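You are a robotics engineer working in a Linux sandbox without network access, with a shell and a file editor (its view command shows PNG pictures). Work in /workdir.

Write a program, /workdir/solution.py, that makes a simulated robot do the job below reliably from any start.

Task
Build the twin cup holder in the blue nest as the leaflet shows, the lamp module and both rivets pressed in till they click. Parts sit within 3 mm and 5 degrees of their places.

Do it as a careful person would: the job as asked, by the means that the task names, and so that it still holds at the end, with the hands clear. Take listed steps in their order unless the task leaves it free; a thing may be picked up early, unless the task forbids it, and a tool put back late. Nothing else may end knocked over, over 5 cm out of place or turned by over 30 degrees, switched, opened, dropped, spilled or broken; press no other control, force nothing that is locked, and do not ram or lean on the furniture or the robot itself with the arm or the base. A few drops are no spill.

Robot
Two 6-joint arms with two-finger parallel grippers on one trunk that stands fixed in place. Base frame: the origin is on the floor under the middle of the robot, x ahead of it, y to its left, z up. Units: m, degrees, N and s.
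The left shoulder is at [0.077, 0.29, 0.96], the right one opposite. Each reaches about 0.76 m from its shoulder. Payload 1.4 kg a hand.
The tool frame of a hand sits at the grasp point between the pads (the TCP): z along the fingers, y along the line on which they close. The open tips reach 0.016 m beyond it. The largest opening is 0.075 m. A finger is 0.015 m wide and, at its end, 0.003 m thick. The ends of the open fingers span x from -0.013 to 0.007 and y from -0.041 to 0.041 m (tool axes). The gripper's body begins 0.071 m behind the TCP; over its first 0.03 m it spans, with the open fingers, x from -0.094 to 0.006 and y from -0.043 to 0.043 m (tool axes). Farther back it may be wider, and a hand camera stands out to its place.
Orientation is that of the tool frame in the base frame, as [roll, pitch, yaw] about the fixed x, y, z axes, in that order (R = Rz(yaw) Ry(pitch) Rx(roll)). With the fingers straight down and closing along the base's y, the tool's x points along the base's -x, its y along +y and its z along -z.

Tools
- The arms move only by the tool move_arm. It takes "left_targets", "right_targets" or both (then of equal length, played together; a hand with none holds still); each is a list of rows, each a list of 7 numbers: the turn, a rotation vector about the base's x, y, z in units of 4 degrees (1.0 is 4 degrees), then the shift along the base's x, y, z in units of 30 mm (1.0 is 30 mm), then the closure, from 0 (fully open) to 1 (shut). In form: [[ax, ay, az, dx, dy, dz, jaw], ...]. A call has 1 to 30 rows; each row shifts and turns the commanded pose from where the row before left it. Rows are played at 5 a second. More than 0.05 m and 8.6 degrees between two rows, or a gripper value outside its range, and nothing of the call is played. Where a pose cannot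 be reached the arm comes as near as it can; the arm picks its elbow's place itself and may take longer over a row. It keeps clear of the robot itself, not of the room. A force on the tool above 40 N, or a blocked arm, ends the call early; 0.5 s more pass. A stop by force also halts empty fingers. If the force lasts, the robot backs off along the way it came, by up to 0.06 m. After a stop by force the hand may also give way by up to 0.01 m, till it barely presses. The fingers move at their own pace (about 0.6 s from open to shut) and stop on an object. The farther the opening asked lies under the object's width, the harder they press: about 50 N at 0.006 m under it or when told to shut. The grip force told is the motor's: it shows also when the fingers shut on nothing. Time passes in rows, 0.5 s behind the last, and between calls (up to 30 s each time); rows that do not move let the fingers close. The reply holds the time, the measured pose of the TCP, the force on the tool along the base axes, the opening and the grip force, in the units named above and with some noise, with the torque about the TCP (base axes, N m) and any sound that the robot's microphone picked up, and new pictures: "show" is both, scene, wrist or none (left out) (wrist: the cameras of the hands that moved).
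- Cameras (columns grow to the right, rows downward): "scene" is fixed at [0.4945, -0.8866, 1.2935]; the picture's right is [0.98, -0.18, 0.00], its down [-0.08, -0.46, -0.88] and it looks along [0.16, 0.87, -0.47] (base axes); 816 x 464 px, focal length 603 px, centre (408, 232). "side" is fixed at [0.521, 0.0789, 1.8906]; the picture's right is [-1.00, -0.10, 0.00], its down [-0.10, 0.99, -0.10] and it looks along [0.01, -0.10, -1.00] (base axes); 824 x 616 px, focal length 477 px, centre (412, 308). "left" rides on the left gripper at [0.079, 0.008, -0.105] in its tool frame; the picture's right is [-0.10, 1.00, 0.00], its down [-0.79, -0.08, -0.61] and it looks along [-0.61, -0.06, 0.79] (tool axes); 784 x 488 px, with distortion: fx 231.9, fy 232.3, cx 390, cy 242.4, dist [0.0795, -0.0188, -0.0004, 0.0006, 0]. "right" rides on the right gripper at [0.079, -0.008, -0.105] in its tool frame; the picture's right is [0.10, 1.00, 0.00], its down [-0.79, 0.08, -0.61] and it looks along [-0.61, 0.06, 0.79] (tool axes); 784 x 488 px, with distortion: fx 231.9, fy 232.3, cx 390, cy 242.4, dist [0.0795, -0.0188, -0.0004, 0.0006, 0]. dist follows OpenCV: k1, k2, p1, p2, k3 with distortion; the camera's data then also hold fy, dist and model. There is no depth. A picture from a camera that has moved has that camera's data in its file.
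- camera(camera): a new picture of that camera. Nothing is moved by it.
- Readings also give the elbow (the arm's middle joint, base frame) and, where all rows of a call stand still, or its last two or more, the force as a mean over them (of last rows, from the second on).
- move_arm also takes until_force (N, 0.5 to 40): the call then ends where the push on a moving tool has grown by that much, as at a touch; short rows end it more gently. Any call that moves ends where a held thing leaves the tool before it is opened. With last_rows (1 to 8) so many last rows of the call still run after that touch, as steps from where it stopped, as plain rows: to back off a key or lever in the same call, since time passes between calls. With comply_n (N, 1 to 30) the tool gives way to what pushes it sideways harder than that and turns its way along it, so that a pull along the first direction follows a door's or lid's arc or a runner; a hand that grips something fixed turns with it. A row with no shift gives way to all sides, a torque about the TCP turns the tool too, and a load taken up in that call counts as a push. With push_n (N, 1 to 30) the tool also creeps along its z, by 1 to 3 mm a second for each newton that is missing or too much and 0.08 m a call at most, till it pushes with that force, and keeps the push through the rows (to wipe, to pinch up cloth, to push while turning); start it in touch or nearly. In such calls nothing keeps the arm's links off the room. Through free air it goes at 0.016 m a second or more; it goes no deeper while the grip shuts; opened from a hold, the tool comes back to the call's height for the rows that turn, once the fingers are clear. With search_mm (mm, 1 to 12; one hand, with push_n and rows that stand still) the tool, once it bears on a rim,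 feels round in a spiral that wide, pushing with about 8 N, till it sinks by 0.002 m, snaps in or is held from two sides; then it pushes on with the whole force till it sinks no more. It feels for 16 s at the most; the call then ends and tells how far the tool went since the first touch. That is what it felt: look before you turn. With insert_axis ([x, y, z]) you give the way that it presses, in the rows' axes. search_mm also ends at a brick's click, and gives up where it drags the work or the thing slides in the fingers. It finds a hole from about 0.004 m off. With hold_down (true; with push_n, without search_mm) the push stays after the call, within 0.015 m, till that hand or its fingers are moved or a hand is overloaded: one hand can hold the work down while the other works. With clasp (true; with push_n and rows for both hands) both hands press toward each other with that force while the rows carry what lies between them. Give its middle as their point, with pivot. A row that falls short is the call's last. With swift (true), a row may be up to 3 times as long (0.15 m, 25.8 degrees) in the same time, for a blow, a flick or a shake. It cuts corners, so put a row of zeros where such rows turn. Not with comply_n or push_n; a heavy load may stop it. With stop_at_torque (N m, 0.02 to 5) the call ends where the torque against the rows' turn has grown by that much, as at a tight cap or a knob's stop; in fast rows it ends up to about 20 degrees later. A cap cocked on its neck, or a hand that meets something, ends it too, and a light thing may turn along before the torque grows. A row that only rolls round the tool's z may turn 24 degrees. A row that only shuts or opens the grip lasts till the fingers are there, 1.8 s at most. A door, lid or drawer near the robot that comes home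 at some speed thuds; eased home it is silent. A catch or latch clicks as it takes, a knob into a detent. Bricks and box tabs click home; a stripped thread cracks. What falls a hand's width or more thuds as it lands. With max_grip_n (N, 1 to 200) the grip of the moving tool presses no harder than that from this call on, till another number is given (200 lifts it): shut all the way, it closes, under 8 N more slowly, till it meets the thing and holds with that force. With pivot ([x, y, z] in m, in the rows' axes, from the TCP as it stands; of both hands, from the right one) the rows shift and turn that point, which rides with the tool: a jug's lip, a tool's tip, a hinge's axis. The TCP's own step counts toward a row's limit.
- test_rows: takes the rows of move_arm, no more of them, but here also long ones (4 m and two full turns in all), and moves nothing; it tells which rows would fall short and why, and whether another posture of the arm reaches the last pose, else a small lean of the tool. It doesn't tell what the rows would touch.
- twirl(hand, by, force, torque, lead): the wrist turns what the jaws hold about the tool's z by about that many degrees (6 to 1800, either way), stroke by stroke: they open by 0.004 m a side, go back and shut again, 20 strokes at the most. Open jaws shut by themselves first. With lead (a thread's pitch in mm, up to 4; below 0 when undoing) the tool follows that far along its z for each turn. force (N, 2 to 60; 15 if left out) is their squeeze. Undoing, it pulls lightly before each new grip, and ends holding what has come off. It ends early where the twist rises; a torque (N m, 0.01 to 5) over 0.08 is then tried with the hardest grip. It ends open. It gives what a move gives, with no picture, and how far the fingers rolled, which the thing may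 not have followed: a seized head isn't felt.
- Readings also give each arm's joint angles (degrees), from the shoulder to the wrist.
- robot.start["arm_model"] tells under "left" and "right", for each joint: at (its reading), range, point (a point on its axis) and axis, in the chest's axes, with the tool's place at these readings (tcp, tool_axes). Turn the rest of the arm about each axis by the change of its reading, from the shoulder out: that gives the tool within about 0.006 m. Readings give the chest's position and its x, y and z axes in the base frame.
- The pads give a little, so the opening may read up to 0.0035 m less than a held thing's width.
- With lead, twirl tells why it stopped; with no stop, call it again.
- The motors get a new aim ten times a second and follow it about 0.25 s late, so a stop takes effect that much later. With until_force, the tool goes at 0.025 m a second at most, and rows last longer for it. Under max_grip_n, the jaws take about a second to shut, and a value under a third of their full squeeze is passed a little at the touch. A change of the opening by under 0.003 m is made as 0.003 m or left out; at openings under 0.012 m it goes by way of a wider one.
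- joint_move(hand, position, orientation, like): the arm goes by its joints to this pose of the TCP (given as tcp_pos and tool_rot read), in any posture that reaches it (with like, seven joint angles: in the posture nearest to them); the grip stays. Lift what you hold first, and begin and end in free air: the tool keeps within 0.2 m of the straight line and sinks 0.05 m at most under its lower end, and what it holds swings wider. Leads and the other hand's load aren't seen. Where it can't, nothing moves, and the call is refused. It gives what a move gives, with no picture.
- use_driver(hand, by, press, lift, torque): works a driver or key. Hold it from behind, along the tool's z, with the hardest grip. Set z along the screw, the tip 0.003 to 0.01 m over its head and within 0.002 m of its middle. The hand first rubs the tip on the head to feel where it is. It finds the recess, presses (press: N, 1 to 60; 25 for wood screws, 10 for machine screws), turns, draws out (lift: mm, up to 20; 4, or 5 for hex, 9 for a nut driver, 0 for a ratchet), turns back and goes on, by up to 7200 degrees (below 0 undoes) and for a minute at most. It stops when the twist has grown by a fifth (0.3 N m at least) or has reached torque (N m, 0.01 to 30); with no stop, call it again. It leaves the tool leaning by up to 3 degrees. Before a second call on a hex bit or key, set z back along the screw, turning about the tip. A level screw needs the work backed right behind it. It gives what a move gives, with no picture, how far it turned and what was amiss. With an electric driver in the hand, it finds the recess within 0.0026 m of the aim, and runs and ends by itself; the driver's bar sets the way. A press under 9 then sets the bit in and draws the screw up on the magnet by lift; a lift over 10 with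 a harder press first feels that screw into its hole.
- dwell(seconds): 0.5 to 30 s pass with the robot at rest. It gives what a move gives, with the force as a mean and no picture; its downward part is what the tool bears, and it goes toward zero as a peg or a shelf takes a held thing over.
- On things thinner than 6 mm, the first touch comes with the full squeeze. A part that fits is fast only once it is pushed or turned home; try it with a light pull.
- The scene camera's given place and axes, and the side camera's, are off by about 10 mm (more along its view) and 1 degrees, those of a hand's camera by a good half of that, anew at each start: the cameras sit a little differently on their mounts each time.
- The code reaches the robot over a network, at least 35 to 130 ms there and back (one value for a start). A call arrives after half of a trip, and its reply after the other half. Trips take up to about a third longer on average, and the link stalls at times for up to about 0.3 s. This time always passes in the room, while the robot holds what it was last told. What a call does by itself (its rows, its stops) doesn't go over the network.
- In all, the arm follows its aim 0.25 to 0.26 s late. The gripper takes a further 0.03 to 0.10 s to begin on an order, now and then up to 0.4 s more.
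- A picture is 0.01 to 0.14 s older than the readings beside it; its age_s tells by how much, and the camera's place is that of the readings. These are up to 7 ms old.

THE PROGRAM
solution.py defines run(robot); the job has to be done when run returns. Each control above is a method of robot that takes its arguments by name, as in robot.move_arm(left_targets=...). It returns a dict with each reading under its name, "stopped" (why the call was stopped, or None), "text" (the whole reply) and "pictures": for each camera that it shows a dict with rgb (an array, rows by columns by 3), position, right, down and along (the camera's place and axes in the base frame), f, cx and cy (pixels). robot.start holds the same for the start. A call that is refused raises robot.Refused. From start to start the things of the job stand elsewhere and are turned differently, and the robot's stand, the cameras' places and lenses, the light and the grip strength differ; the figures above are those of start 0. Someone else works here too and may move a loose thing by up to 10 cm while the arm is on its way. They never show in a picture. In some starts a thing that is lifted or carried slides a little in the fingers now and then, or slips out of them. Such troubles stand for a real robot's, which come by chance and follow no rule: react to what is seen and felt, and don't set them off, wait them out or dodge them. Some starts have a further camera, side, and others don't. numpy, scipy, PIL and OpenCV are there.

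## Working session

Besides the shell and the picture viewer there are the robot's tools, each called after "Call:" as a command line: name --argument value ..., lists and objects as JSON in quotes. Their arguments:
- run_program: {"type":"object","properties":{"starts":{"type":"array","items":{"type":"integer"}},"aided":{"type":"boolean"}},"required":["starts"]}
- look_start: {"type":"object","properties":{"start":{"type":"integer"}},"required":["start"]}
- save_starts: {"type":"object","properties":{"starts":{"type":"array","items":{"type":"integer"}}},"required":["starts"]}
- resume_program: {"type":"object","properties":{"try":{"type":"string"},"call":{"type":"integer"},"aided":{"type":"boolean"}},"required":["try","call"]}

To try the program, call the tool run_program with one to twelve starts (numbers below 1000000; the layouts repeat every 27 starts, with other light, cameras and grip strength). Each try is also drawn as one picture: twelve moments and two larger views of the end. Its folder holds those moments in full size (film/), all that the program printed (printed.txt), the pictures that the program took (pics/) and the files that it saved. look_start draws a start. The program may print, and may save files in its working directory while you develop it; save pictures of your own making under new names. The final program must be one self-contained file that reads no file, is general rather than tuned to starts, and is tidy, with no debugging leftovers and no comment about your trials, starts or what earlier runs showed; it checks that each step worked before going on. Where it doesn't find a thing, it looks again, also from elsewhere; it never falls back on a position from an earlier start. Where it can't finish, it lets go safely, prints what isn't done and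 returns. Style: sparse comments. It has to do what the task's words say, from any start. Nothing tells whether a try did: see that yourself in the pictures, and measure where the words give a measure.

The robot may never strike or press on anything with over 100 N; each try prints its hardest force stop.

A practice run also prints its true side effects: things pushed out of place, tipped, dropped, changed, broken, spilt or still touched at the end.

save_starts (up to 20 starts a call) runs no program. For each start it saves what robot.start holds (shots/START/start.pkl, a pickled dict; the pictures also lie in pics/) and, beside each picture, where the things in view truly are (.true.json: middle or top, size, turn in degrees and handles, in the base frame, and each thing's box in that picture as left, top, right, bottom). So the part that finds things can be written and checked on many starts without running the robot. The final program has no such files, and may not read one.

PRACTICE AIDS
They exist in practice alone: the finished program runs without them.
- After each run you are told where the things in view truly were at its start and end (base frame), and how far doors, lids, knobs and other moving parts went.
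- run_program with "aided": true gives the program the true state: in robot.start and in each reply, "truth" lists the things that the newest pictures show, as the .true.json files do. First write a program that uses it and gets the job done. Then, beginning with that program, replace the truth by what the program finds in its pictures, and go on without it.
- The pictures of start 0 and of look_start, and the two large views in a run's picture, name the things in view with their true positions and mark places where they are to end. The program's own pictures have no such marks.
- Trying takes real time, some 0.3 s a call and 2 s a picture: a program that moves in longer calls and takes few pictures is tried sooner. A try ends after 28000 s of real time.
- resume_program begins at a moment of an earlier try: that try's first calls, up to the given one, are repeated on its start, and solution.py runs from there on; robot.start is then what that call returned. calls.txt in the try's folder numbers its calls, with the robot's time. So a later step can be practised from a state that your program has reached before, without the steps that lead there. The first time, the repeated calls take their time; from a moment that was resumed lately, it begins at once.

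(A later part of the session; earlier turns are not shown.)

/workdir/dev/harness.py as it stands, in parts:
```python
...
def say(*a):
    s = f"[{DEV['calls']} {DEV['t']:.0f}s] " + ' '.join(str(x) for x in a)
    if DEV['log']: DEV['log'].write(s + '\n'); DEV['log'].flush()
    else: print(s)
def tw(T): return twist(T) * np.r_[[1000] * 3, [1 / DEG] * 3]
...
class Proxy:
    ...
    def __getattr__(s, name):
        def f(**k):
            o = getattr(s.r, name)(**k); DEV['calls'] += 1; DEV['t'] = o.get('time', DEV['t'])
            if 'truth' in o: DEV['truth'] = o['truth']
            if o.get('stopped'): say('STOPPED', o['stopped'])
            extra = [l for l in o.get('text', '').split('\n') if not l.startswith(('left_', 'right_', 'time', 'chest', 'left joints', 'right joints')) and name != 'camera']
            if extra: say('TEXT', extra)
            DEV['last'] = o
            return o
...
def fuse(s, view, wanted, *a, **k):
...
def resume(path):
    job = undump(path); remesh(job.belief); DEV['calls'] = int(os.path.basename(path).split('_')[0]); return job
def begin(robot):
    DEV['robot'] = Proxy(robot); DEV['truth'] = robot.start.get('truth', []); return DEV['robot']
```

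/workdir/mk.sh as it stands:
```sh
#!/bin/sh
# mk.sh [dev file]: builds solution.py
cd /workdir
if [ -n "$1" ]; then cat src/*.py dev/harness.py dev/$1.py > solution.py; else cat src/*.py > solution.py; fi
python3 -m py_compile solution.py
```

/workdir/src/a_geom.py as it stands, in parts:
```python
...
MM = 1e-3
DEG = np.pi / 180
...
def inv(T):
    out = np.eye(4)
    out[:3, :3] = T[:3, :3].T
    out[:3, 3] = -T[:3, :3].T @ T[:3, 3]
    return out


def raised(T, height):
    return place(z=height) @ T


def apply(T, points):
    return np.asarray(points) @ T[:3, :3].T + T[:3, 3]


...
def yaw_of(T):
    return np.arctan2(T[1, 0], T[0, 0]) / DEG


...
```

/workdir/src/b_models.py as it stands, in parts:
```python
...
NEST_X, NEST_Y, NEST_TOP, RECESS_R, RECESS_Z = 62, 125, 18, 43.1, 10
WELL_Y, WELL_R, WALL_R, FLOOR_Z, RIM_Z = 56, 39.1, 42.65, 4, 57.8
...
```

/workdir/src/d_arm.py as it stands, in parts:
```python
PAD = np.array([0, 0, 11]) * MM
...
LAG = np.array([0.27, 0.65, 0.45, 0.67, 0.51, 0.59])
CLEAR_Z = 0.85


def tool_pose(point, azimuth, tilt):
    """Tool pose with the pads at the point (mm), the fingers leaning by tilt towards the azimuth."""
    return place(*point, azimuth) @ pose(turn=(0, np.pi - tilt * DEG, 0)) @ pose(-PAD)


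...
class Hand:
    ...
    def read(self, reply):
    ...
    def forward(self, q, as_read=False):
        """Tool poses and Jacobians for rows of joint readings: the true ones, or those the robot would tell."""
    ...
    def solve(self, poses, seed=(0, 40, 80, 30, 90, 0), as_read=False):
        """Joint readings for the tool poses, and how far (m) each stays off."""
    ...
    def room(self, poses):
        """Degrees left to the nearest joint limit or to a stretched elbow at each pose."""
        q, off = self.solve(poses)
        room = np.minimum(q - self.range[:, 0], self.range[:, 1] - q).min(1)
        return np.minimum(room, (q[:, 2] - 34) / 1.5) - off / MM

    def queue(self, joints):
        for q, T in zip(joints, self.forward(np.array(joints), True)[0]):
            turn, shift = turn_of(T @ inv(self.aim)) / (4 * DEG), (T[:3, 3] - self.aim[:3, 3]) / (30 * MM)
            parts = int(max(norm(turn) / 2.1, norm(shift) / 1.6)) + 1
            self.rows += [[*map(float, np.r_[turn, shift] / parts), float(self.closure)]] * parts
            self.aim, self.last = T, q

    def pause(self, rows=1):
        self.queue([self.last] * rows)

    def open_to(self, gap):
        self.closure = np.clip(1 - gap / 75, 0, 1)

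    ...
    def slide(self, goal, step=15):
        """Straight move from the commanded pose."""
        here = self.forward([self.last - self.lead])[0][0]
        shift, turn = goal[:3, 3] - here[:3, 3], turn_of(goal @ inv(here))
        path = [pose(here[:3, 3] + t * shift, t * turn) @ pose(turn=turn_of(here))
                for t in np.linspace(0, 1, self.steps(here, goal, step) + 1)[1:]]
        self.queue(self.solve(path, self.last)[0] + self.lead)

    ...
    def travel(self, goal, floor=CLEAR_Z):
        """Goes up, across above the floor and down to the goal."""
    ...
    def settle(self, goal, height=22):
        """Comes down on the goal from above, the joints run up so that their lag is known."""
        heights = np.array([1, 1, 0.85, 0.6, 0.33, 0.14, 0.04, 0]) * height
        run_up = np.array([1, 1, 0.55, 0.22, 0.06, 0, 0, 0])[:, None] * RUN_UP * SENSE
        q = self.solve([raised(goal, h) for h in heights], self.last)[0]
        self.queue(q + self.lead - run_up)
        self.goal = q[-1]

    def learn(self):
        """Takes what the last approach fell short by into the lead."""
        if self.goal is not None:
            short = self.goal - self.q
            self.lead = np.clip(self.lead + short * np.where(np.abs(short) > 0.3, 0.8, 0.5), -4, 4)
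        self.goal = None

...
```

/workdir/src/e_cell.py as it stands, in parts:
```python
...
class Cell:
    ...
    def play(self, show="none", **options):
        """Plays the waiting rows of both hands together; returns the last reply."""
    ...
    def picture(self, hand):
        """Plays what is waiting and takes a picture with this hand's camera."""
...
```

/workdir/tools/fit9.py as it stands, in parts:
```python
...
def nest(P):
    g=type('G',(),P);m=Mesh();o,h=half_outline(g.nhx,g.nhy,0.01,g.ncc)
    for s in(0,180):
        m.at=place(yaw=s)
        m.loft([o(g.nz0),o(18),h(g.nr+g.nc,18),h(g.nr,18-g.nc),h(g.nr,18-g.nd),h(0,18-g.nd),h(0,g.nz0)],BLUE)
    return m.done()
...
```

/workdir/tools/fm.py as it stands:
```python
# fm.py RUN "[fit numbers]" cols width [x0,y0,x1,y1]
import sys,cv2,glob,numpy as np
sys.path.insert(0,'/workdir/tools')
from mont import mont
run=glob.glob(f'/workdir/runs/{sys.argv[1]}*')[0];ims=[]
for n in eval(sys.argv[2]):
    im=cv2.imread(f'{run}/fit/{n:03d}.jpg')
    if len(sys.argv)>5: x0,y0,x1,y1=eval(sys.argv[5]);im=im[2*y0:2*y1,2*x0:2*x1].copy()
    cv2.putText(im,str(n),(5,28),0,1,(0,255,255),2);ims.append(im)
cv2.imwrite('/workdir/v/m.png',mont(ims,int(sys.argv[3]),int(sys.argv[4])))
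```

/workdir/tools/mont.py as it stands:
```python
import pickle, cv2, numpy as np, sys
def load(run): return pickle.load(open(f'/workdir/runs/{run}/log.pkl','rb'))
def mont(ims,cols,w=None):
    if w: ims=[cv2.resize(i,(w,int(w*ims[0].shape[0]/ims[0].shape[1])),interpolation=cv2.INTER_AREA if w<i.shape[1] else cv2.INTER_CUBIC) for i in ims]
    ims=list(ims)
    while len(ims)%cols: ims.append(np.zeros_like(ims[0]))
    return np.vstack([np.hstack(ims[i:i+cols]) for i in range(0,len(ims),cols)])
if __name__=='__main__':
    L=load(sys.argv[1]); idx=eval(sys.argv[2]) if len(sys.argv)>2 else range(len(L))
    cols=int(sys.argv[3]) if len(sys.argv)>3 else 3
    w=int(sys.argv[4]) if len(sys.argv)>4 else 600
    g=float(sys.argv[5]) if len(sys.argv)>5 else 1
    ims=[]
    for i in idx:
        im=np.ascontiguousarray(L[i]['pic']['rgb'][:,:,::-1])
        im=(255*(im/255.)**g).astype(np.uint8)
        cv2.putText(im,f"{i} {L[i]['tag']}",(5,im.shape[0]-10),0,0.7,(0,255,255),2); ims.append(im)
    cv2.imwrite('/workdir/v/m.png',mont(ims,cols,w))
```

View /workdir/start0/pics/000_scene.png

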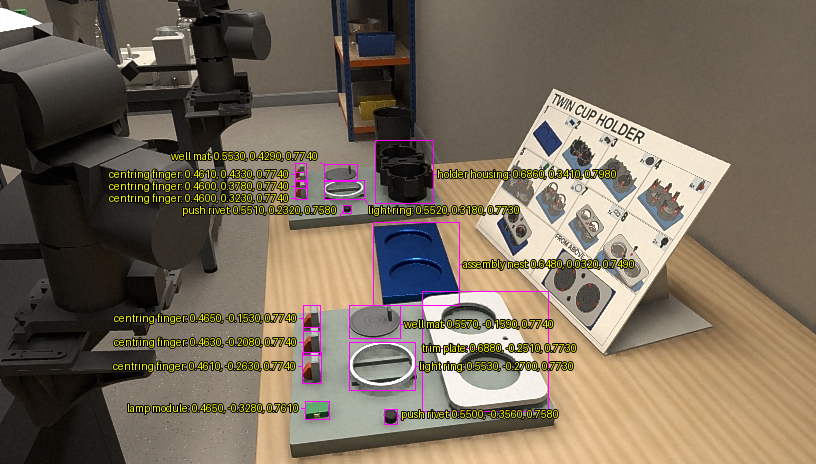

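View /workdir/start0/pics/000_side.png

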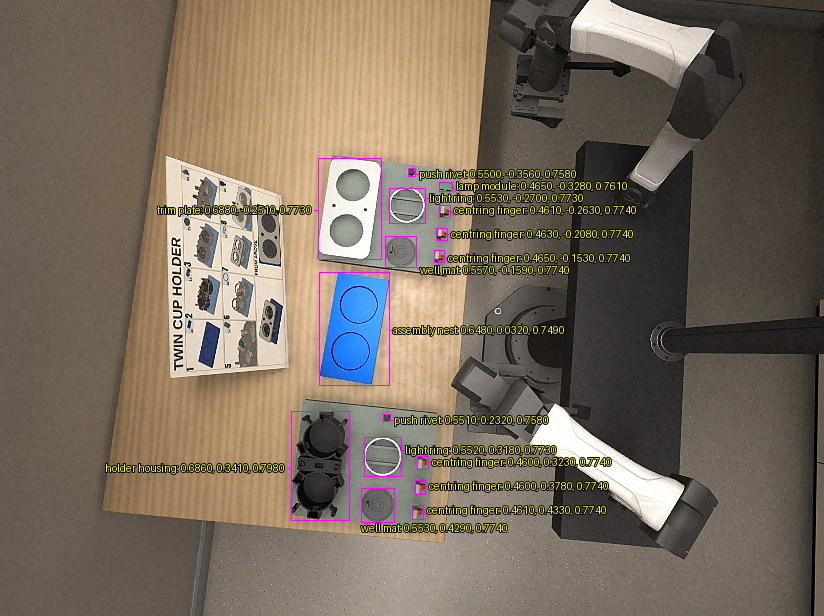

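```bash
cd /workdir; cat shots/0/pics/000_scene.true.json | python3 -c "
import json,sys
d=json.load(sys.stdin)
for t in (d if isinstance(d,list) else d.get('things',d)): print(t)" | cut -c1-260; cat runs/011_start2/calls.txt | head -5; ls runs/011_start2
```

```text
{'name': 'assembly nest', 'centre': [0.648, 0.032, 0.749], 'size': [0.25, 0.124, 0.018], 'yaw': -94.0, 'tilt': 0, 'foot_top_z': [0.74, 0.758], 'box': [373, 222, 459, 305]}
{'name': 'holder housing', 'centre': [0.686, 0.341, 0.798], 'size': [0.226, 0.112, 0.073], 'yaw': -91.0, 'tilt': 0, 'foot_top_z': [0.762, 0.835], 'box': [375, 140, 433, 203]}
{'name': 'trim plate', 'centre': [0.688, -0.251, 0.773], 'size': [0.238, 0.122, 0.008], 'yaw': -92.0, 'tilt': 0, 'foot_top_z': [0.769, 0.777], 'box': [422, 291, 548, 411]}
{'name': 'well mat', 'centre': [0.553, 0.429, 0.774], 'size': [0.075, 0.075, 0.024], 'yaw': -91.0, 'tilt': 0, 'foot_top_z': [0.762, 0.786], 'box': [324, 164, 357, 181]}
{'name': 'light ring', 'centre': [0.552, 0.318, 0.773], 'size': [0.084, 0.086, 0.009], 'yaw': -91.0, 'tilt': 0, 'foot_top_z': [0.769, 0.778], 'box': [324, 180, 364, 199]}
{'name': 'centring finger', 'centre': [0.461, 0.433, 0.774], 'size': [0.02, 0.022, 0.044], 'yaw': -91.0, 'tilt': 0, 'foot_top_z': [0.752, 0.795], 'box': [295, 163, 306, 180]}
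{'name': 'centring finger', 'centre': [0.46, 0.378, 0.774], 'size': [0.02, 0.022, 0.044], 'yaw': -91.0, 'tilt': 0, 'foot_top_z': [0.752, 0.795], 'box': [295, 172, 306, 188]}
{'name': 'centring finger', 'centre': [0.46, 0.323, 0.774], 'size': [0.02, 0.022, 0.044], 'yaw': -91.0, 'tilt': 0, 'foot_top_z': [0.752, 0.795], 'box': [295, 181, 307, 199]}
{'name': 'well mat', 'centre': [0.557, -0.159, 0.774], 'size': [0.075, 0.075, 0.024], 'yaw': -92.0, 'tilt': 0, 'foot_top_z': [0.762, 0.786], 'box': [349, 305, 400, 338]}
{'name': 'light ring', 'centre': [0.553, -0.27, 0.773], 'size': [0.084, 0.086, 0.009], 'yaw': -92.0, 'tilt': 0, 'foot_top_z': [0.769, 0.778], 'box': [349, 342, 415, 390]}
{'name': 'centring finger', 'centre': [0.465, -0.153, 0.774], 'size': [0.02, 0.022, 0.044], 'yaw': -92.0, 'tilt': 0, 'foot_top_z': [0.752, 0.795], 'box': [303, 305, 320, 331]}
{'name': 'centring finger', 'centre': [0.463, -0.208, 0.774], 'size': [0.02, 0.022, 0.044], 'yaw': -92.0, 'tilt': 0, 'foot_top_z': [0.752, 0.795], 'box': [303, 327, 320, 355]}
{'name': 'centring finger', 'centre': [0.461, -0.263, 0.774], 'size': [0.02, 0.022, 0.044], 'yaw': -92.0, 'tilt': 0, 'foot_top_z': [0.752, 0.795], 'box': [302, 352, 321, 383]}
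{'name': 'push rivet', 'centre': [0.551, 0.232, 0.758], 'size': [0.016, 0.016, 0.028], 'yaw': -91.0, 'tilt': 0, 'foot_top_z': [0.744, 0.772], 'box': [343, 205, 351, 213]}
{'name': 'push rivet', 'centre': [0.55, -0.356, 0.758], 'size': [0.016, 0.016, 0.028], 'yaw': -92.0, 'tilt': 0, 'foot_top_z': [0.744, 0.772], 'box': [384, 409, 397, 424]}
{'name': 'lamp module', 'centre': [0.465, -0.328, 0.761], 'size': [0.018, 0.028, 0.022], 'yaw': -92.0, 'tilt': 0, 'foot_top_z': [0.75, 0.771], 'box': [305, 401, 329, 419]}
1 2.9 s move_arm
2 3.8 s move_arm
3 5.5 s move_arm
4 8.3 s move_arm
5 9.1 s move_arm
calls.txt
film
film.png
log.txt
pics
printed.txt
rec.pkl
solution.py
```

```bash
cd /workdir; cat tools/gap.py; python3 tools/gap.py; cat runs/010_start2/log.txt | cut -c1-200
```

```text
import json,glob,numpy as np
for st in range(27):
    f=glob.glob(f'/workdir/shots/{st}/**/*.true.json',recursive=True);T={}
    for x in f:
        for t in json.load(open(x))['things']: T[t['name']]=t
    try: L,R,N=T['holder housing'],T['trim plate'],T['assembly nest']
    except KeyError: print(st,'missing');continue
    def side(t,s):
        a=np.radians(t['yaw']+90);M=np.array([[np.cos(a),-np.sin(a)],[np.sin(a),np.cos(a)]])
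        return np.array([M@[x,s*130] for x in(-252,64)])+np.array(t['centre'][:2])*1000
    l,r=side(L,-1),side(R,1)
    print(st,'L',l.round().tolist(),'R',r.round().tolist(),'gap front %.0f back %.0f'%(l[0,1]-r[0,1],l[1,1]-r[1,1]),'nest',N['centre'][:2],N['yaw']+90)
0 L [[432.0, 215.0], [748.0, 210.0]] R [[441.0, -112.0], [756.0, -123.0]] gap front 328 back 333 nest [0.648, 0.032] -4.0
1 L [[371.0, 178.0], [686.0, 162.0]] R [[365.0, -181.0], [681.0, -181.0]] gap front 359 back 343 nest [0.598, -0.003] 18.0
2 L [[437.0, 159.0], [753.0, 159.0]] R [[454.0, -169.0], [768.0, -202.0]] gap front 328 back 361 nest [0.681, 0.002] -16.0
3 L [[448.0, 204.0], [763.0, 226.0]] R [[429.0, -110.0], [744.0, -121.0]] gap front 314 back 347 nest [0.639, 0.032] 1.0
4 L [[393.0, 160.0], [708.0, 171.0]] R [[394.0, -175.0], [709.0, -197.0]] gap front 335 back 368 nest [0.616, 0.005] -8.0
5 L [[387.0, 152.0], [703.0, 147.0]] R [[378.0, -154.0], [694.0, -159.0]] gap front 306 back 306 nest [0.597, -0.004] 5.0
6 L [[382.0, 181.0], [698.0, 181.0]] R [[393.0, -165.0], [706.0, -204.0]] gap front 346 back 385 nest [0.597, -0.003] -12.0
7 L [[422.0, 173.0], [737.0, 162.0]] R [[439.0, -167.0], [753.0, -200.0]] gap front 340 back 362 nest [0.666, -0.004] 5.0
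8 L [[434.0, 230.0], [749.0, 241.0]] R [[417.0, -100.0], [731.0, -67.0]] gap front 330 back 308 nest [0.64, 0.09] 0.0
9 L [[400.0, 83.0], [715.0, 110.0]] R [[403.0, -205.0], [719.0, -205.0]] gap front 288 back 315 nest [0.59, -0.06] 0.0
10 L [[413.0, 221.0], [727.0, 188.0]] R [[433.0, -104.0], [749.0, -109.0]] gap front 325 back 297 nest [0.64, 0.04] 0.0
11 L [[308.0, 179.0], [621.0, 135.0]] R [[343.0, -177.0], [659.0, -172.0]] gap front 357 back 307 nest [0.534, -0.016] -9.0
12 L [[443.0, 262.0], [758.0, 284.0]] R [[450.0, -64.0], [765.0, -91.0]] gap front 325 back 375 nest [0.692, 0.096] 8.0
13 L [[455.0, 134.0], [767.0, 178.0]] R [[420.0, -156.0], [735.0, -167.0]] gap front 290 back 345 nest [0.668, -0.013] -1.0
14 L [[361.0, 185.0], [674.0, 141.0]] R [[359.0, -184.0], [675.0, -179.0]] gap front 370 back 320 nest [0.603, -0.021] -3.0
15 L [[319.0, 167.0], [634.0, 156.0]] R [[337.0, -167.0], [652.0, -156.0]] gap front 334 back 312 nest [0.563, -0.006] -4.0
16 L [[415.0, 157.0], [730.0, 135.0]] R [[457.0, -164.0], [773.0, -169.0]] gap front 321 back 304 nest [0.647, -0.014] 8.0
17 L [[382.0, 140.0], [698.0, 135.0]] R [[395.0, -154.0], [710.0, -176.0]] gap front 294 back 311 nest [0.59, -0.01] 0.0
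18 L [[385.0, 141.0], [701.0, 158.0]] R [[379.0, -186.0], [694.0, -164.0]] gap front 327 back 321 nest [0.613, -0.013] 11.0
19 L [[370.0, 96.0], [685.0, 85.0]] R [[394.0, -204.0], [710.0, -209.0]] gap front 299 back 294 nest [0.59, -0.06] 0.0
20 L [[390.0, 83.0], [706.0, 88.0]] R [[390.0, -220.0], [705.0, -204.0]] gap front 303 back 292 nest [0.59, -0.06] 0.0
21 L [[380.0, 184.0], [696.0, 179.0]] R [[394.0, -158.0], [709.0, -180.0]] gap front 342 back 359 nest [0.625, 0.0] -6.0
22 L [[427.0, 258.0], [742.0, 242.0]] R [[440.0, -69.0], [754.0, -102.0]] gap front 328 back 344 nest [0.641, 0.09] 3.0
23 L [[431.0, 249.0], [746.0, 260.0]] R [[429.0, -80.0], [744.0, -69.0]] gap front 329 back 329 nest [0.655, 0.082] -1.0
24 L [[438.0, 248.0], [754.0, 243.0]] R [[442.0, -64.0], [757.0, -86.0]] gap front 312 back 329 nest [0.644, 0.092] -3.0
25 L [[427.0, 200.0], [743.0, 205.0]] R [[421.0, -130.0], [736.0, -114.0]] gap front 330 back 319 nest [0.64, 0.029] 1.0
26 L [[431.0, 294.0], [747.0, 289.0]] R [[439.0, -3.0], [754.0, -14.0]] gap front 298 back 303 nest [0.64, 0.14] 0.0
[1 3s] TEXT ["left joints allow a turn about the tool's z of: [140.0, -110.0]", "right joints allow a turn about the tool's z of: [100.0, -140.0]"]
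[2 4s] TEXT ["left joints allow a turn about the tool's z of: [140.0, -110.0]"]
[2 4s] fit 1 0.1s jaw:126/0.86/1.9 jaw:126/0.70/2.0
[2 4s] fit 2 0.4s tray:200/0.72/6.3 mat:51/0.95/5.1 ring:65/0.57/5.2 rivet:21/1.00/5.4 finger:30/0.72/4.6 finger:33/0.69/4.6 finger:30/0.67/4.5 housing:247/0.88/6.3
[3 6s] TEXT ["right joints allow a turn about the tool's z of: [100.0, -140.0]"]
[3 6s] fit 3 0.1s jaw:110/0.68/4.3 jaw:111/0.91/4.5
[3 6s] fit 4 0.4s tray:200/0.74/15.8 mat:59/0.94/13.5 ring:66/0.63/8.9 rivet:12/0.70/5.6 finger:25/0.79/5.5 finger:27/0.80/7.9 finger:24/0.81/10.4 plate:245/0.73/15.8 lamp:22/0.96/2.8
[4 8s] TEXT ["left joints allow a turn about the tool's z of: [120.0, -120.0]", "right joints allow a turn about the tool's z of: [120.0, -120.0]"]
[5 9s] TEXT ["left joints allow a turn about the tool's z of: [120.0, -120.0]"]
[5 9s] fit 5 0.0s jaw:125/0.90/0.1 jaw:124/0.97/0.1
[5 9s] fit 6 0.3s tray:125/0.53/3.8 mat:52/1.00/3.6 ring:147/0.75/3.3 rivet:34/0.88/3.2 finger:13/0.97/3.1 housing:323/0.89/3.9
[5 9s] fit 7 0.1s nest:234/0.72/2.8
[6 11s] TEXT ["right joints allow a turn about the tool's z of: [120.0, -120.0]"]
[6 11s] fit 8 0.0s jaw:109/0.88/0.1 jaw:108/0.96/0.1
[6 11s] fit 9 0.3s tray:136/0.72/12.0 mat:80/0.98/10.5 ring:127/0.79/10.9 finger:36/0.73/10.5 finger:46/0.68/10.3 plate:305/0.70/11.8
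[6 11s] fit 10 0.1s nest:219/0.63/1.0
[6 11s] CHECKPOINT survey
```

```bash
cd /workdir; python3 - <<'E'
s=open('src/d_arm.py').read()
s=s.replace('''CLEAR_Z = 0.85
''','''STIFFNESS = np.array([80, 80, 80, 10, 10, 10]) * DEG
CLEAR_Z = 0.85
''')
s=s.replace('''    def learn(self):''','''    def strain(self, q, force, point=PAD):
        """How far the joints must be sent beyond q to push with this force at a point of the tool."""
        (T,), (J,) = self.forward([q])
        return J.T @ np.r_[force, np.cross(T[:3, :3] @ point, force)] / STIFFNESS

    def learn(self):''')
open('src/d_arm.py','w').write(s)
E
cat > dev/t3.py <<'E'
def run(robot):
    begin(robot);c = resume('/workdir/runs/010_start2/ck/006_survey.pkl')
    for hand in c.hands: hand.read(robot.start)
    G={}
    for h in c.hands:
        p=apply(c.nest.T,np.array([-28,h.side*WELL_Y,RECESS_Z+8])*MM)/MM
        for tilt in range(30,56,2):
            T=tool_pose(p,-h.side*15,tilt)
            if h.room([T])[0]>5: break
        say(h.name,p,tilt,h.room([T]))
        G[h]=T;h.open_to(0);h.travel(raised(T,40))
    c.play()
    for h in c.hands:
        v=c.picture(h);c.belief.fuse(v,[c.nest])
    for h in c.hands: h.settle(G[h])
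    c.play()
    p0={h:h.tool.T[:3,3].copy() for h in c.hands}
    for F in (0,2,4,6,8,10,12,12,12):
        for h in c.hands:
            T=G[h].copy();T[0,3]=h.tool.T[0,3]
            q=h.solve([T],h.q)[0][0]
            h.queue(np.linspace(h.last,q+h.strain(q,np.array([-F,0,-2-.4*F])),4)[1:]);h.pause(2)
        o=c.play()
        for h in c.hands: say(F,h.name,'read',h.force,'dq',h.last-h.q,'moved',(h.tool.T[:3,3]-p0[h])*1000)
        if o['stopped'] or h.tool.T[0,3]<p0[h][0]-.12: break
    for h in c.hands:
        h.queue(np.linspace(h.last,h.q,4)[1:]);h.pause(2)
    c.play()
    for h in c.hands: h.slide(raised(h.tool.T,60))
    c.play()
E
./mk.sh t3
```

```text
(no output)
```

Call:
resume_program --try "010_start2" --call 6

```text
start 2: the program ran to its end; ended at 31 s after 11 calls; force stops 0; side effects: none; picture: runs/012_start2/film.png
truly, at the start (base frame, m): assembly nest middle [0.681, 0.002, 0.749], turned -106.0 degrees; holder housing middle [0.689, 0.289, 0.798], turned -90.0 degrees; trim plate middle [0.691, -0.325, 0.773], turned -96.0 degrees; well mat middle [0.555, 0.376, 0.774], turned -90.0 degrees; light ring middle [0.555, 0.265, 0.773], turned -90.0 degrees; centring finger middle [0.463, 0.38, 0.774], turned -90.0 degrees; centring finger middle [0.462, 0.325, 0.774], turned -90.0 degrees; centring finger middle [0.462, 0.27, 0.774], turned -90.0 degrees; well mat middle [0.567, -0.224, 0.774], turned -96.0 degrees; light ring middle [0.555, -0.335, 0.773], turned -96.0 degrees; centring finger middle [0.475, -0.212, 0.774], turned -96.0 degrees; centring finger middle [0.47, -0.267, 0.774], turned -96.0 degrees; centring finger middle [0.464, -0.321, 0.774], turned -96.0 degrees; push rivet middle [0.554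, 0.179, 0.758], turned -90.0 degrees; push rivet middle [0.546, -0.42, 0.758], turned -96.0 degrees; lamp module middle [0.463, -0.387, 0.761], turned -96.0 degrees
truly, at the end (base frame, m): assembly nest middle [0.679, 0.003, 0.749], turned -106.0 degrees; holder housing middle [0.689, 0.289, 0.798], turned -90.0 degrees; trim plate middle [0.691, -0.325, 0.773], turned -96.0 degrees; well mat middle [0.555, 0.376, 0.774], turned -90.0 degrees; light ring middle [0.555, 0.265, 0.773], turned -90.0 degrees; centring finger middle [0.463, 0.38, 0.774], turned -90.0 degrees; centring finger middle [0.462, 0.325, 0.774], turned -90.0 degrees; centring finger middle [0.462, 0.27, 0.774], turned -90.0 degrees; well mat middle [0.567, -0.224, 0.774], turned -96.0 degrees; light ring middle [0.555, -0.335, 0.773], turned -96.0 degrees; centring finger middle [0.475, -0.212, 0.774], turned -96.0 degrees; centring finger middle [0.47, -0.267, 0.774], turned -96.0 degrees; centring finger middle [0.464, -0.321, 0.774], turned -96.0 degrees; push rivet middle [0.554, 0.179, 0.758], turned -90.0 degrees; push rivet middle [0.546, -0.42, 0.758], turned -96.0 degrees; lamp module middle [0.463, -0.387, 0.761], turned -96.0 degrees
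```

```bash
cd /workdir; sed -i "s/'left joints', 'right joints'))/'left joints', 'right joints', 'stops so far'))/" dev/harness.py; grep -v "joints allow" runs/012_start2/log.txt | cut -c1-220
```

```text
[6 0s] left [661.66  58.31 758.  ] 42 [8.81]
[6 0s] right [630.16 -49.17 758.  ] 36 [9.33]
[8 15s] fit 1 0.2s nest:670/0.09/2.0
[9 17s] fit 2 0.2s nest:545/0.68/6.1
[11 21s] 0 left read [-6.3  3.3  3. ] dq [-0.01  1.74 -0.19  2.09 -0.25 -0.2 ] moved [ 1.27  2.23 -0.3 ]
[11 21s] 0 right read [-3.1 -2.2  2. ] dq [ 0.13  1.04  0.12  0.82  0.1  -0.09] moved [-2.47 -1.51 -3.88]
[12 22s] 2 left read [-4.6  2.   3.5] dq [ 0.11  2.42  0.3   4.64 -0.86 -0.13] moved [ 0.09  0.11 -1.11]
[12 22s] 2 right read [7.3 2.5 3.8] dq [ 0.53  1.08  1.7   3.42 -0.47  0.17] moved [-3.23 -0.51 -4.21]
[13 24s] 4 left read [ 6.7 -1.7  5.1] dq [ 0.39  2.52  2.    6.77 -1.5   0.08] moved [-0.89 -1.11 -1.41]
[13 24s] 4 right read [ 2.8 -1.   3.5] dq [ 0.82  1.64  2.23  6.12 -1.22  0.29] moved [-5.43 -0.12 -5.35]
[14 26s] 6 left read [ 5.6 -1.5  5.7] dq [ 0.74  2.96  2.81  9.24 -2.14  0.26] moved [-2.98 -0.84 -2.93]
[14 26s] 6 right read [-0.3 -3.6  4.2] dq [ 1.06  2.41  2.53  8.53 -1.99  0.39] moved [-10.72   0.06  -6.23]
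[15 28s] STOPPED stopped in row 5 (left hand): the arm was blocked (hand on something outside); the commanded pose is now the measured one
[15 28s] TEXT ['stops so far: 1', 'stopped in row 5 (left hand): the arm was blocked (hand on something outside); the commanded pose is now the measured one']
[15 28s] 8 left read [ 2.1 -0.6 -0.3] dq [0. 0. 0. 0. 0. 0.] moved [ 7.27 -2.6   6.17]
[15 28s] 8 right read [-1.1 -1.5  0.7] dq [0. 0. 0. 0. 0. 0.] moved [-1.    1.69  1.59]
[16 29s] TEXT ['stops so far: 1']
[17 31s] TEXT ['stops so far: 1']
```

View /workdir/runs/012_start2/film.png

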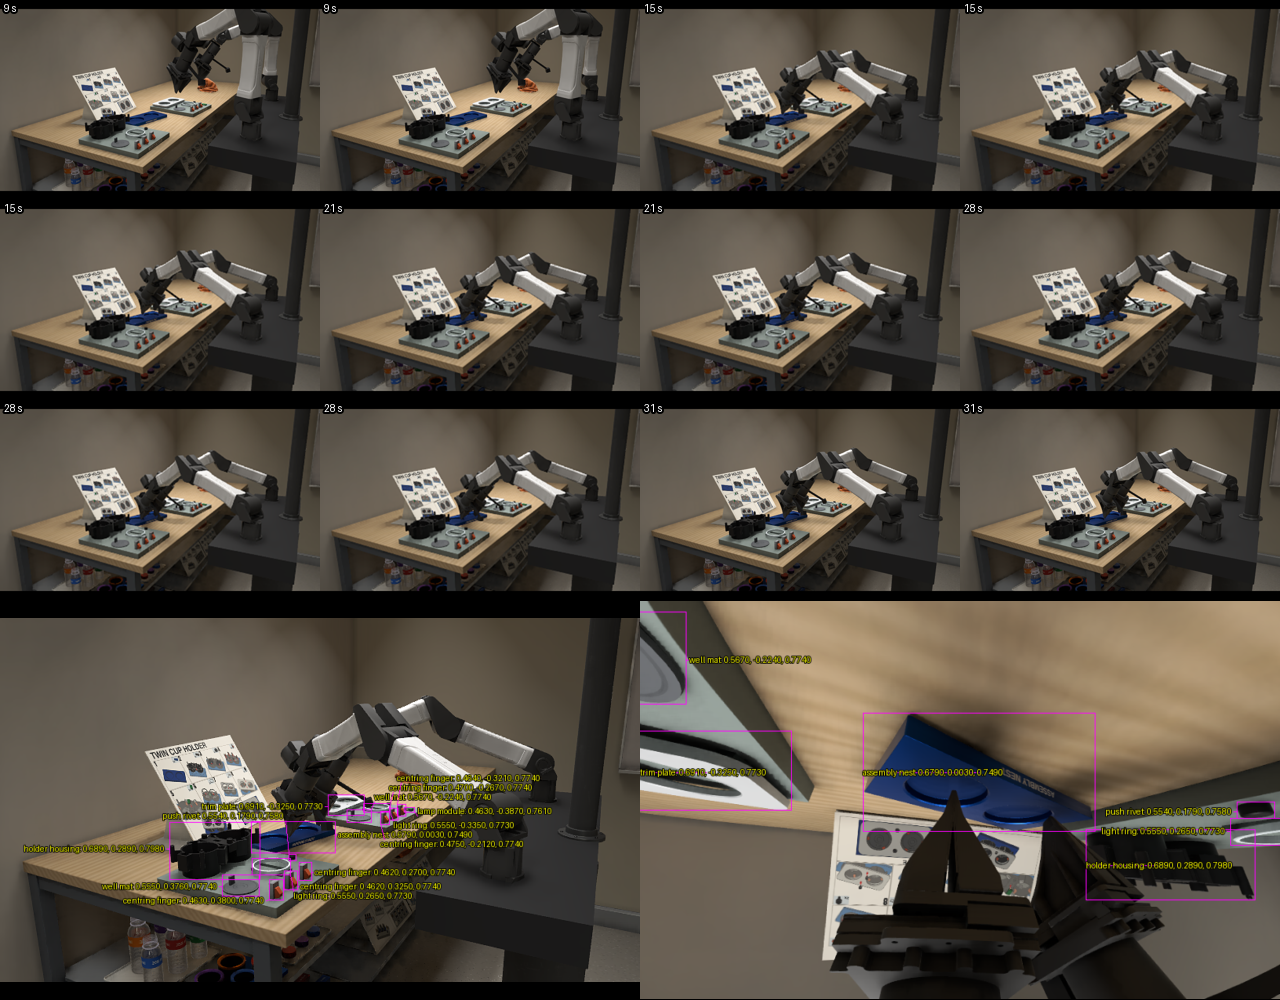

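```bash
cd /workdir; cat > dev/t3.py <<'E'
def run(robot):
    begin(robot);c = resume('/workdir/runs/010_start2/ck/006_survey.pkl')
    for hand in c.hands: hand.read(robot.start)
    h=c.hands[0]
    def goal():
        p=apply(c.nest.T,np.array([-6,0,RECESS_Z+8.5])*MM)/MM
        return tool_pose(p,yaw_of(c.nest.T)-4,50)
    say(h.room([goal()]))
    h.open_to(50);h.travel(raised(goal(),70))
    v=c.picture(h);c.belief.fuse(v,[c.nest],(14,10,8,5,3,2,1.5))
    h.settle(raised(goal(),20))
    v=c.picture(h);c.belief.fuse(v,[c.nest],(8,5,3,2,1.5))
    h.settle(goal());c.play()
    say('at',tw(inv(goal())@h.tool.T))
    h.open_to(0);h.pause(4);c.play();say('gap',h.gap)
    p0=h.tool.T[:3,3].copy();G=h.tool.T
    for F in ((0,0),(0,3),(3,3),(5,3),(5,5),(6,6),(6,8),(6,10),(0,10),(0,12),(0,14),(0,0)):
        T=G.copy();T[0,3]=h.tool.T[0,3]
        q=h.solve([T],h.q)[0][0]
        h.queue(np.linspace(h.last,q+h.strain(q,np.array([-F[0],0,F[1]])),4)[1:]);h.pause(3)
        o=c.play()
        say(F,h.name,'read',h.force,'dq',h.last-h.q,'moved',(h.tool.T[:3,3]-p0)*1000,h.gap)
        if o['stopped'] or h.tool.T[0,3]<p0[0]-.15: break
    h.open_to(50);h.pause(4);c.play()
    h.slide(raised(h.tool.T,60))
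    c.play()
E
./mk.sh t3
```

```text
(no output)
```

Call:
resume_program --try "010_start2" --call 6

```text
start 2: the program ran to its end; ended at 41 s after 15 calls; force stops 0; side effects: none; picture: runs/013_start2/film.png
truly, at the start (base frame, m): assembly nest middle [0.681, 0.002, 0.749], turned -106.0 degrees; holder housing middle [0.689, 0.289, 0.798], turned -90.0 degrees; trim plate middle [0.691, -0.325, 0.773], turned -96.0 degrees; well mat middle [0.555, 0.376, 0.774], turned -90.0 degrees; light ring middle [0.555, 0.265, 0.773], turned -90.0 degrees; centring finger middle [0.463, 0.38, 0.774], turned -90.0 degrees; centring finger middle [0.462, 0.325, 0.774], turned -90.0 degrees; centring finger middle [0.462, 0.27, 0.774], turned -90.0 degrees; well mat middle [0.567, -0.224, 0.774], turned -96.0 degrees; light ring middle [0.555, -0.335, 0.773], turned -96.0 degrees; centring finger middle [0.475, -0.212, 0.774], turned -96.0 degrees; centring finger middle [0.47, -0.267, 0.774], turned -96.0 degrees; centring finger middle [0.464, -0.321, 0.774], turned -96.0 degrees; push rivet middle [0.554, 0.179, 0.758], turned -90.0 degrees; push rivet middle [0.546, -0.42, 0.758], turned -96.0 degrees; lamp module middle [0.463, -0.387, 0.761], turned -96.0 degrees
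truly, at the end (base frame, m): assembly nest middle [0.678, 0.002, 0.749], turned -107.0 degrees; holder housing middle [0.689, 0.289, 0.798], turned -90.0 degrees; trim plate middle [0.691, -0.325, 0.773], turned -96.0 degrees; well mat middle [0.555, 0.376, 0.774], turned -90.0 degrees; light ring middle [0.555, 0.265, 0.773], turned -90.0 degrees; centring finger middle [0.463, 0.38, 0.774], turned -90.0 degrees; centring finger middle [0.462, 0.325, 0.774], turned -90.0 degrees; centring finger middle [0.462, 0.27, 0.774], turned -90.0 degrees; well mat middle [0.567, -0.224, 0.774], turned -96.0 degrees; light ring middle [0.555, -0.335, 0.773], turned -96.0 degrees; centring finger middle [0.475, -0.212, 0.774], turned -96.0 degrees; centring finger middle [0.47, -0.267, 0.774], turned -96.0 degrees; centring finger middle [0.464, -0.321, 0.774], turned -96.0 degrees; push rivet middle [0.554, 0.179, 0.758], turned -90.0 degrees; push rivet middle [0.546, -0.42, 0.758], turned -96.0 degrees; lamp module middle [0.463, -0.387, 0.761], turned -96.0 degrees
```

```bash
cd /workdir; cat runs/013_start2/log.txt | cut -c1-220
```

```text
[6 0s] [8.61]
[7 14s] fit 1 0.2s nest:491/0.74/12.5
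[8 17s] fit 2 0.1s nest:779/0.44/0.4
[9 19s] at [ 1.1  -0.23  0.21  0.28  0.06  0.2 ]
[10 21s] gap 25.3
[11 22s] (0, 0) left read [-6.7  4.6  1. ] dq [ 0.02 -0.09  0.38 -0.29 -0.1  -0.24] moved [0.49 0.1  0.8 ] 25.3
[12 24s] (0, 3) left read [ 4.7 -2.8 -2.4] dq [ 0.04 -1.05 -1.46 -2.3  -0.12 -0.35] moved [1.51 0.48 2.11] 25.3
[13 26s] (3, 3) left read [ 3.2 -0.5 -3.1] dq [ 0.57 -0.33 -1.52  0.47 -1.02 -0.04] moved [-0.12 -1.1   1.7 ] 25.3
[14 28s] (5, 3) left read [ 6.1 -1.1 -2.2] dq [ 1.   -0.66  0.03  1.7  -1.76  0.12] moved [-1.13 -1.89  1.5 ] 25.3
[15 30s] (5, 5) left read [ 4.8 -0.3 -4.3] dq [ 1.08 -1.75 -0.31 -0.02 -1.7   0.09] moved [-0.6  -1.61  2.21] 25.3
[16 32s] (6, 6) left read [ 5.9 -0.4 -4.7] dq [ 1.18 -1.82 -0.69 -0.46 -2.07  0.18] moved [-2.11 -2.19  2.61] 25.3
[17 34s] (6, 8) left read [ 9.2 -2.6 -5.3] dq [ 1.21 -3.2  -0.21 -3.01 -2.06  0.2 ] moved [-2.4  -2.19  3.31] 25.3
[18 35s] (6, 10) left read [ 6.9 -0.7 -7.4] dq [ 1.22 -3.93 -1.26 -4.28 -1.98  0.21] moved [-1.88 -2.41  4.42] 25.3
[19 38s] STOPPED stopped in row 6 (left hand): the arm was blocked; the commanded pose is now the measured one
[19 38s] TEXT ['stopped in row 6 (left hand): the arm was blocked; the commanded pose is now the measured one']
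[19 38s] (0, 10) left read [-1.3  0.4 -0.3] dq [0. 0. 0. 0. 0. 0.] moved [-1.5   1.48  1.1 ] 25.3
```

```bash
cd /workdir; sed -i 's/for F in ((0,0),(0,3).*/for F in ((0,0),(6,4),(9,6),(11,7),(13,8),(15,10),(17,12),(19,14),(21,16),(23,18),(25,20)):/; s/p0\[0\]-.15/p0[0]-.05/' dev/t3.py; ./mk.sh t3
```

```text
(no output)
```

Call:
resume_program --try "010_start2" --call 6

```text
start 2: the program ran to its end; ended at 38 s after 14 calls; force stops 0; side effects: none; picture: runs/014_start2/film.png
truly, at the start (base frame, m): assembly nest middle [0.681, 0.002, 0.749], turned -106.0 degrees; holder housing middle [0.689, 0.289, 0.798], turned -90.0 degrees; trim plate middle [0.691, -0.325, 0.773], turned -96.0 degrees; well mat middle [0.555, 0.376, 0.774], turned -90.0 degrees; light ring middle [0.555, 0.265, 0.773], turned -90.0 degrees; centring finger middle [0.463, 0.38, 0.774], turned -90.0 degrees; centring finger middle [0.462, 0.325, 0.774], turned -90.0 degrees; centring finger middle [0.462, 0.27, 0.774], turned -90.0 degrees; well mat middle [0.567, -0.224, 0.774], turned -96.0 degrees; light ring middle [0.555, -0.335, 0.773], turned -96.0 degrees; centring finger middle [0.475, -0.212, 0.774], turned -96.0 degrees; centring finger middle [0.47, -0.267, 0.774], turned -96.0 degrees; centring finger middle [0.464, -0.321, 0.774], turned -96.0 degrees; push rivet middle [0.554, 0.179, 0.758], turned -90.0 degrees; push rivet middle [0.546, -0.42, 0.758], turned -96.0 degrees; lamp module middle [0.463, -0.387, 0.761], turned -96.0 degrees
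truly, at the end (base frame, m): assembly nest middle [0.613, -0.016, 0.749], turned -113.0 degrees; holder housing middle [0.689, 0.289, 0.798], turned -90.0 degrees; trim plate middle [0.691, -0.325, 0.773], turned -96.0 degrees; well mat middle [0.555, 0.376, 0.774], turned -90.0 degrees; light ring middle [0.555, 0.265, 0.773], turned -90.0 degrees; centring finger middle [0.463, 0.38, 0.774], turned -90.0 degrees; centring finger middle [0.462, 0.325, 0.774], turned -90.0 degrees; centring finger middle [0.462, 0.27, 0.774], turned -90.0 degrees; well mat middle [0.567, -0.224, 0.774], turned -96.0 degrees; light ring middle [0.555, -0.335, 0.773], turned -96.0 degrees; centring finger middle [0.475, -0.212, 0.774], turned -96.0 degrees; centring finger middle [0.47, -0.267, 0.774], turned -96.0 degrees; centring finger middle [0.464, -0.321, 0.774], turned -96.0 degrees; push rivet middle [0.554, 0.179, 0.758], turned -90.0 degrees; push rivet middle [0.546, -0.42, 0.758], turned -96.0 degrees; lamp module middle [0.463, -0.387, 0.761], turned -96.0 degrees
```

```bash
cd /workdir; cat runs/014_start2/log.txt | cut -c1-220
```

```text
[6 0s] [8.61]
[7 14s] fit 1 0.2s nest:491/0.74/12.5
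[8 17s] fit 2 0.1s nest:769/0.46/0.2
[9 19s] at [ 0.94  0.2  -0.25  0.13  0.36  0.09]
[10 21s] gap 25.3
[11 23s] (0, 0) left read [0.2 0.7 2.1] dq [ 0.07  0.03  0.01  0.05 -0.09 -0.14] moved [0.71 0.69 0.6 ] 25.3
[12 24s] (6, 4) left read [ 8.7 -2.2 -3. ] dq [ 1.16 -0.75 -0.75  2.23 -2.21  0.25] moved [-0.84 -2.19  1.4 ] 25.3
[13 26s] (9, 6) left read [12.1 -2.1 -4. ] dq [ 1.78 -1.32 -0.75  3.19 -3.21  0.5 ] moved [-2.7  -3.1   1.91] 25.3
[14 28s] (11, 7) left read [10.4 -1.1 -4.5] dq [ 2.11 -1.64  0.06  2.74 -3.9   0.46] moved [-6.97 -3.87  2.1 ] 25.3
[15 30s] (13, 8) left read [ 9.3 -0.9 -4.4] dq [ 2.35 -1.41 -0.28  3.08 -4.21  0.69] moved [-15.36  -6.06   2.2 ] 25.3
[16 32s] (15, 10) left read [11.4 -0.3 -5. ] dq [ 2.41 -2.2   0.43  1.82 -4.97  0.75] moved [-26.63  -9.44   2.7 ] 25.3
[17 34s] (17, 12) left read [ 9.9 -0.8 -4.1] dq [ 2.47 -2.42  0.09  1.   -4.66  1.11] moved [-43.77 -14.39   2.71] 25.3
[18 36s] (19, 14) left read [ 4.5  3.5 -3.7] dq [ 2.31 -2.67  0.08  0.08 -4.69  1.24] moved [-67.2  -20.53   2.93] 25.3
```

```bash
cd /workdir; python3 tools/fm.py 014 "[1,2]" 1 1400 "[40,60,740,300]"
```

```text
(no output)
```

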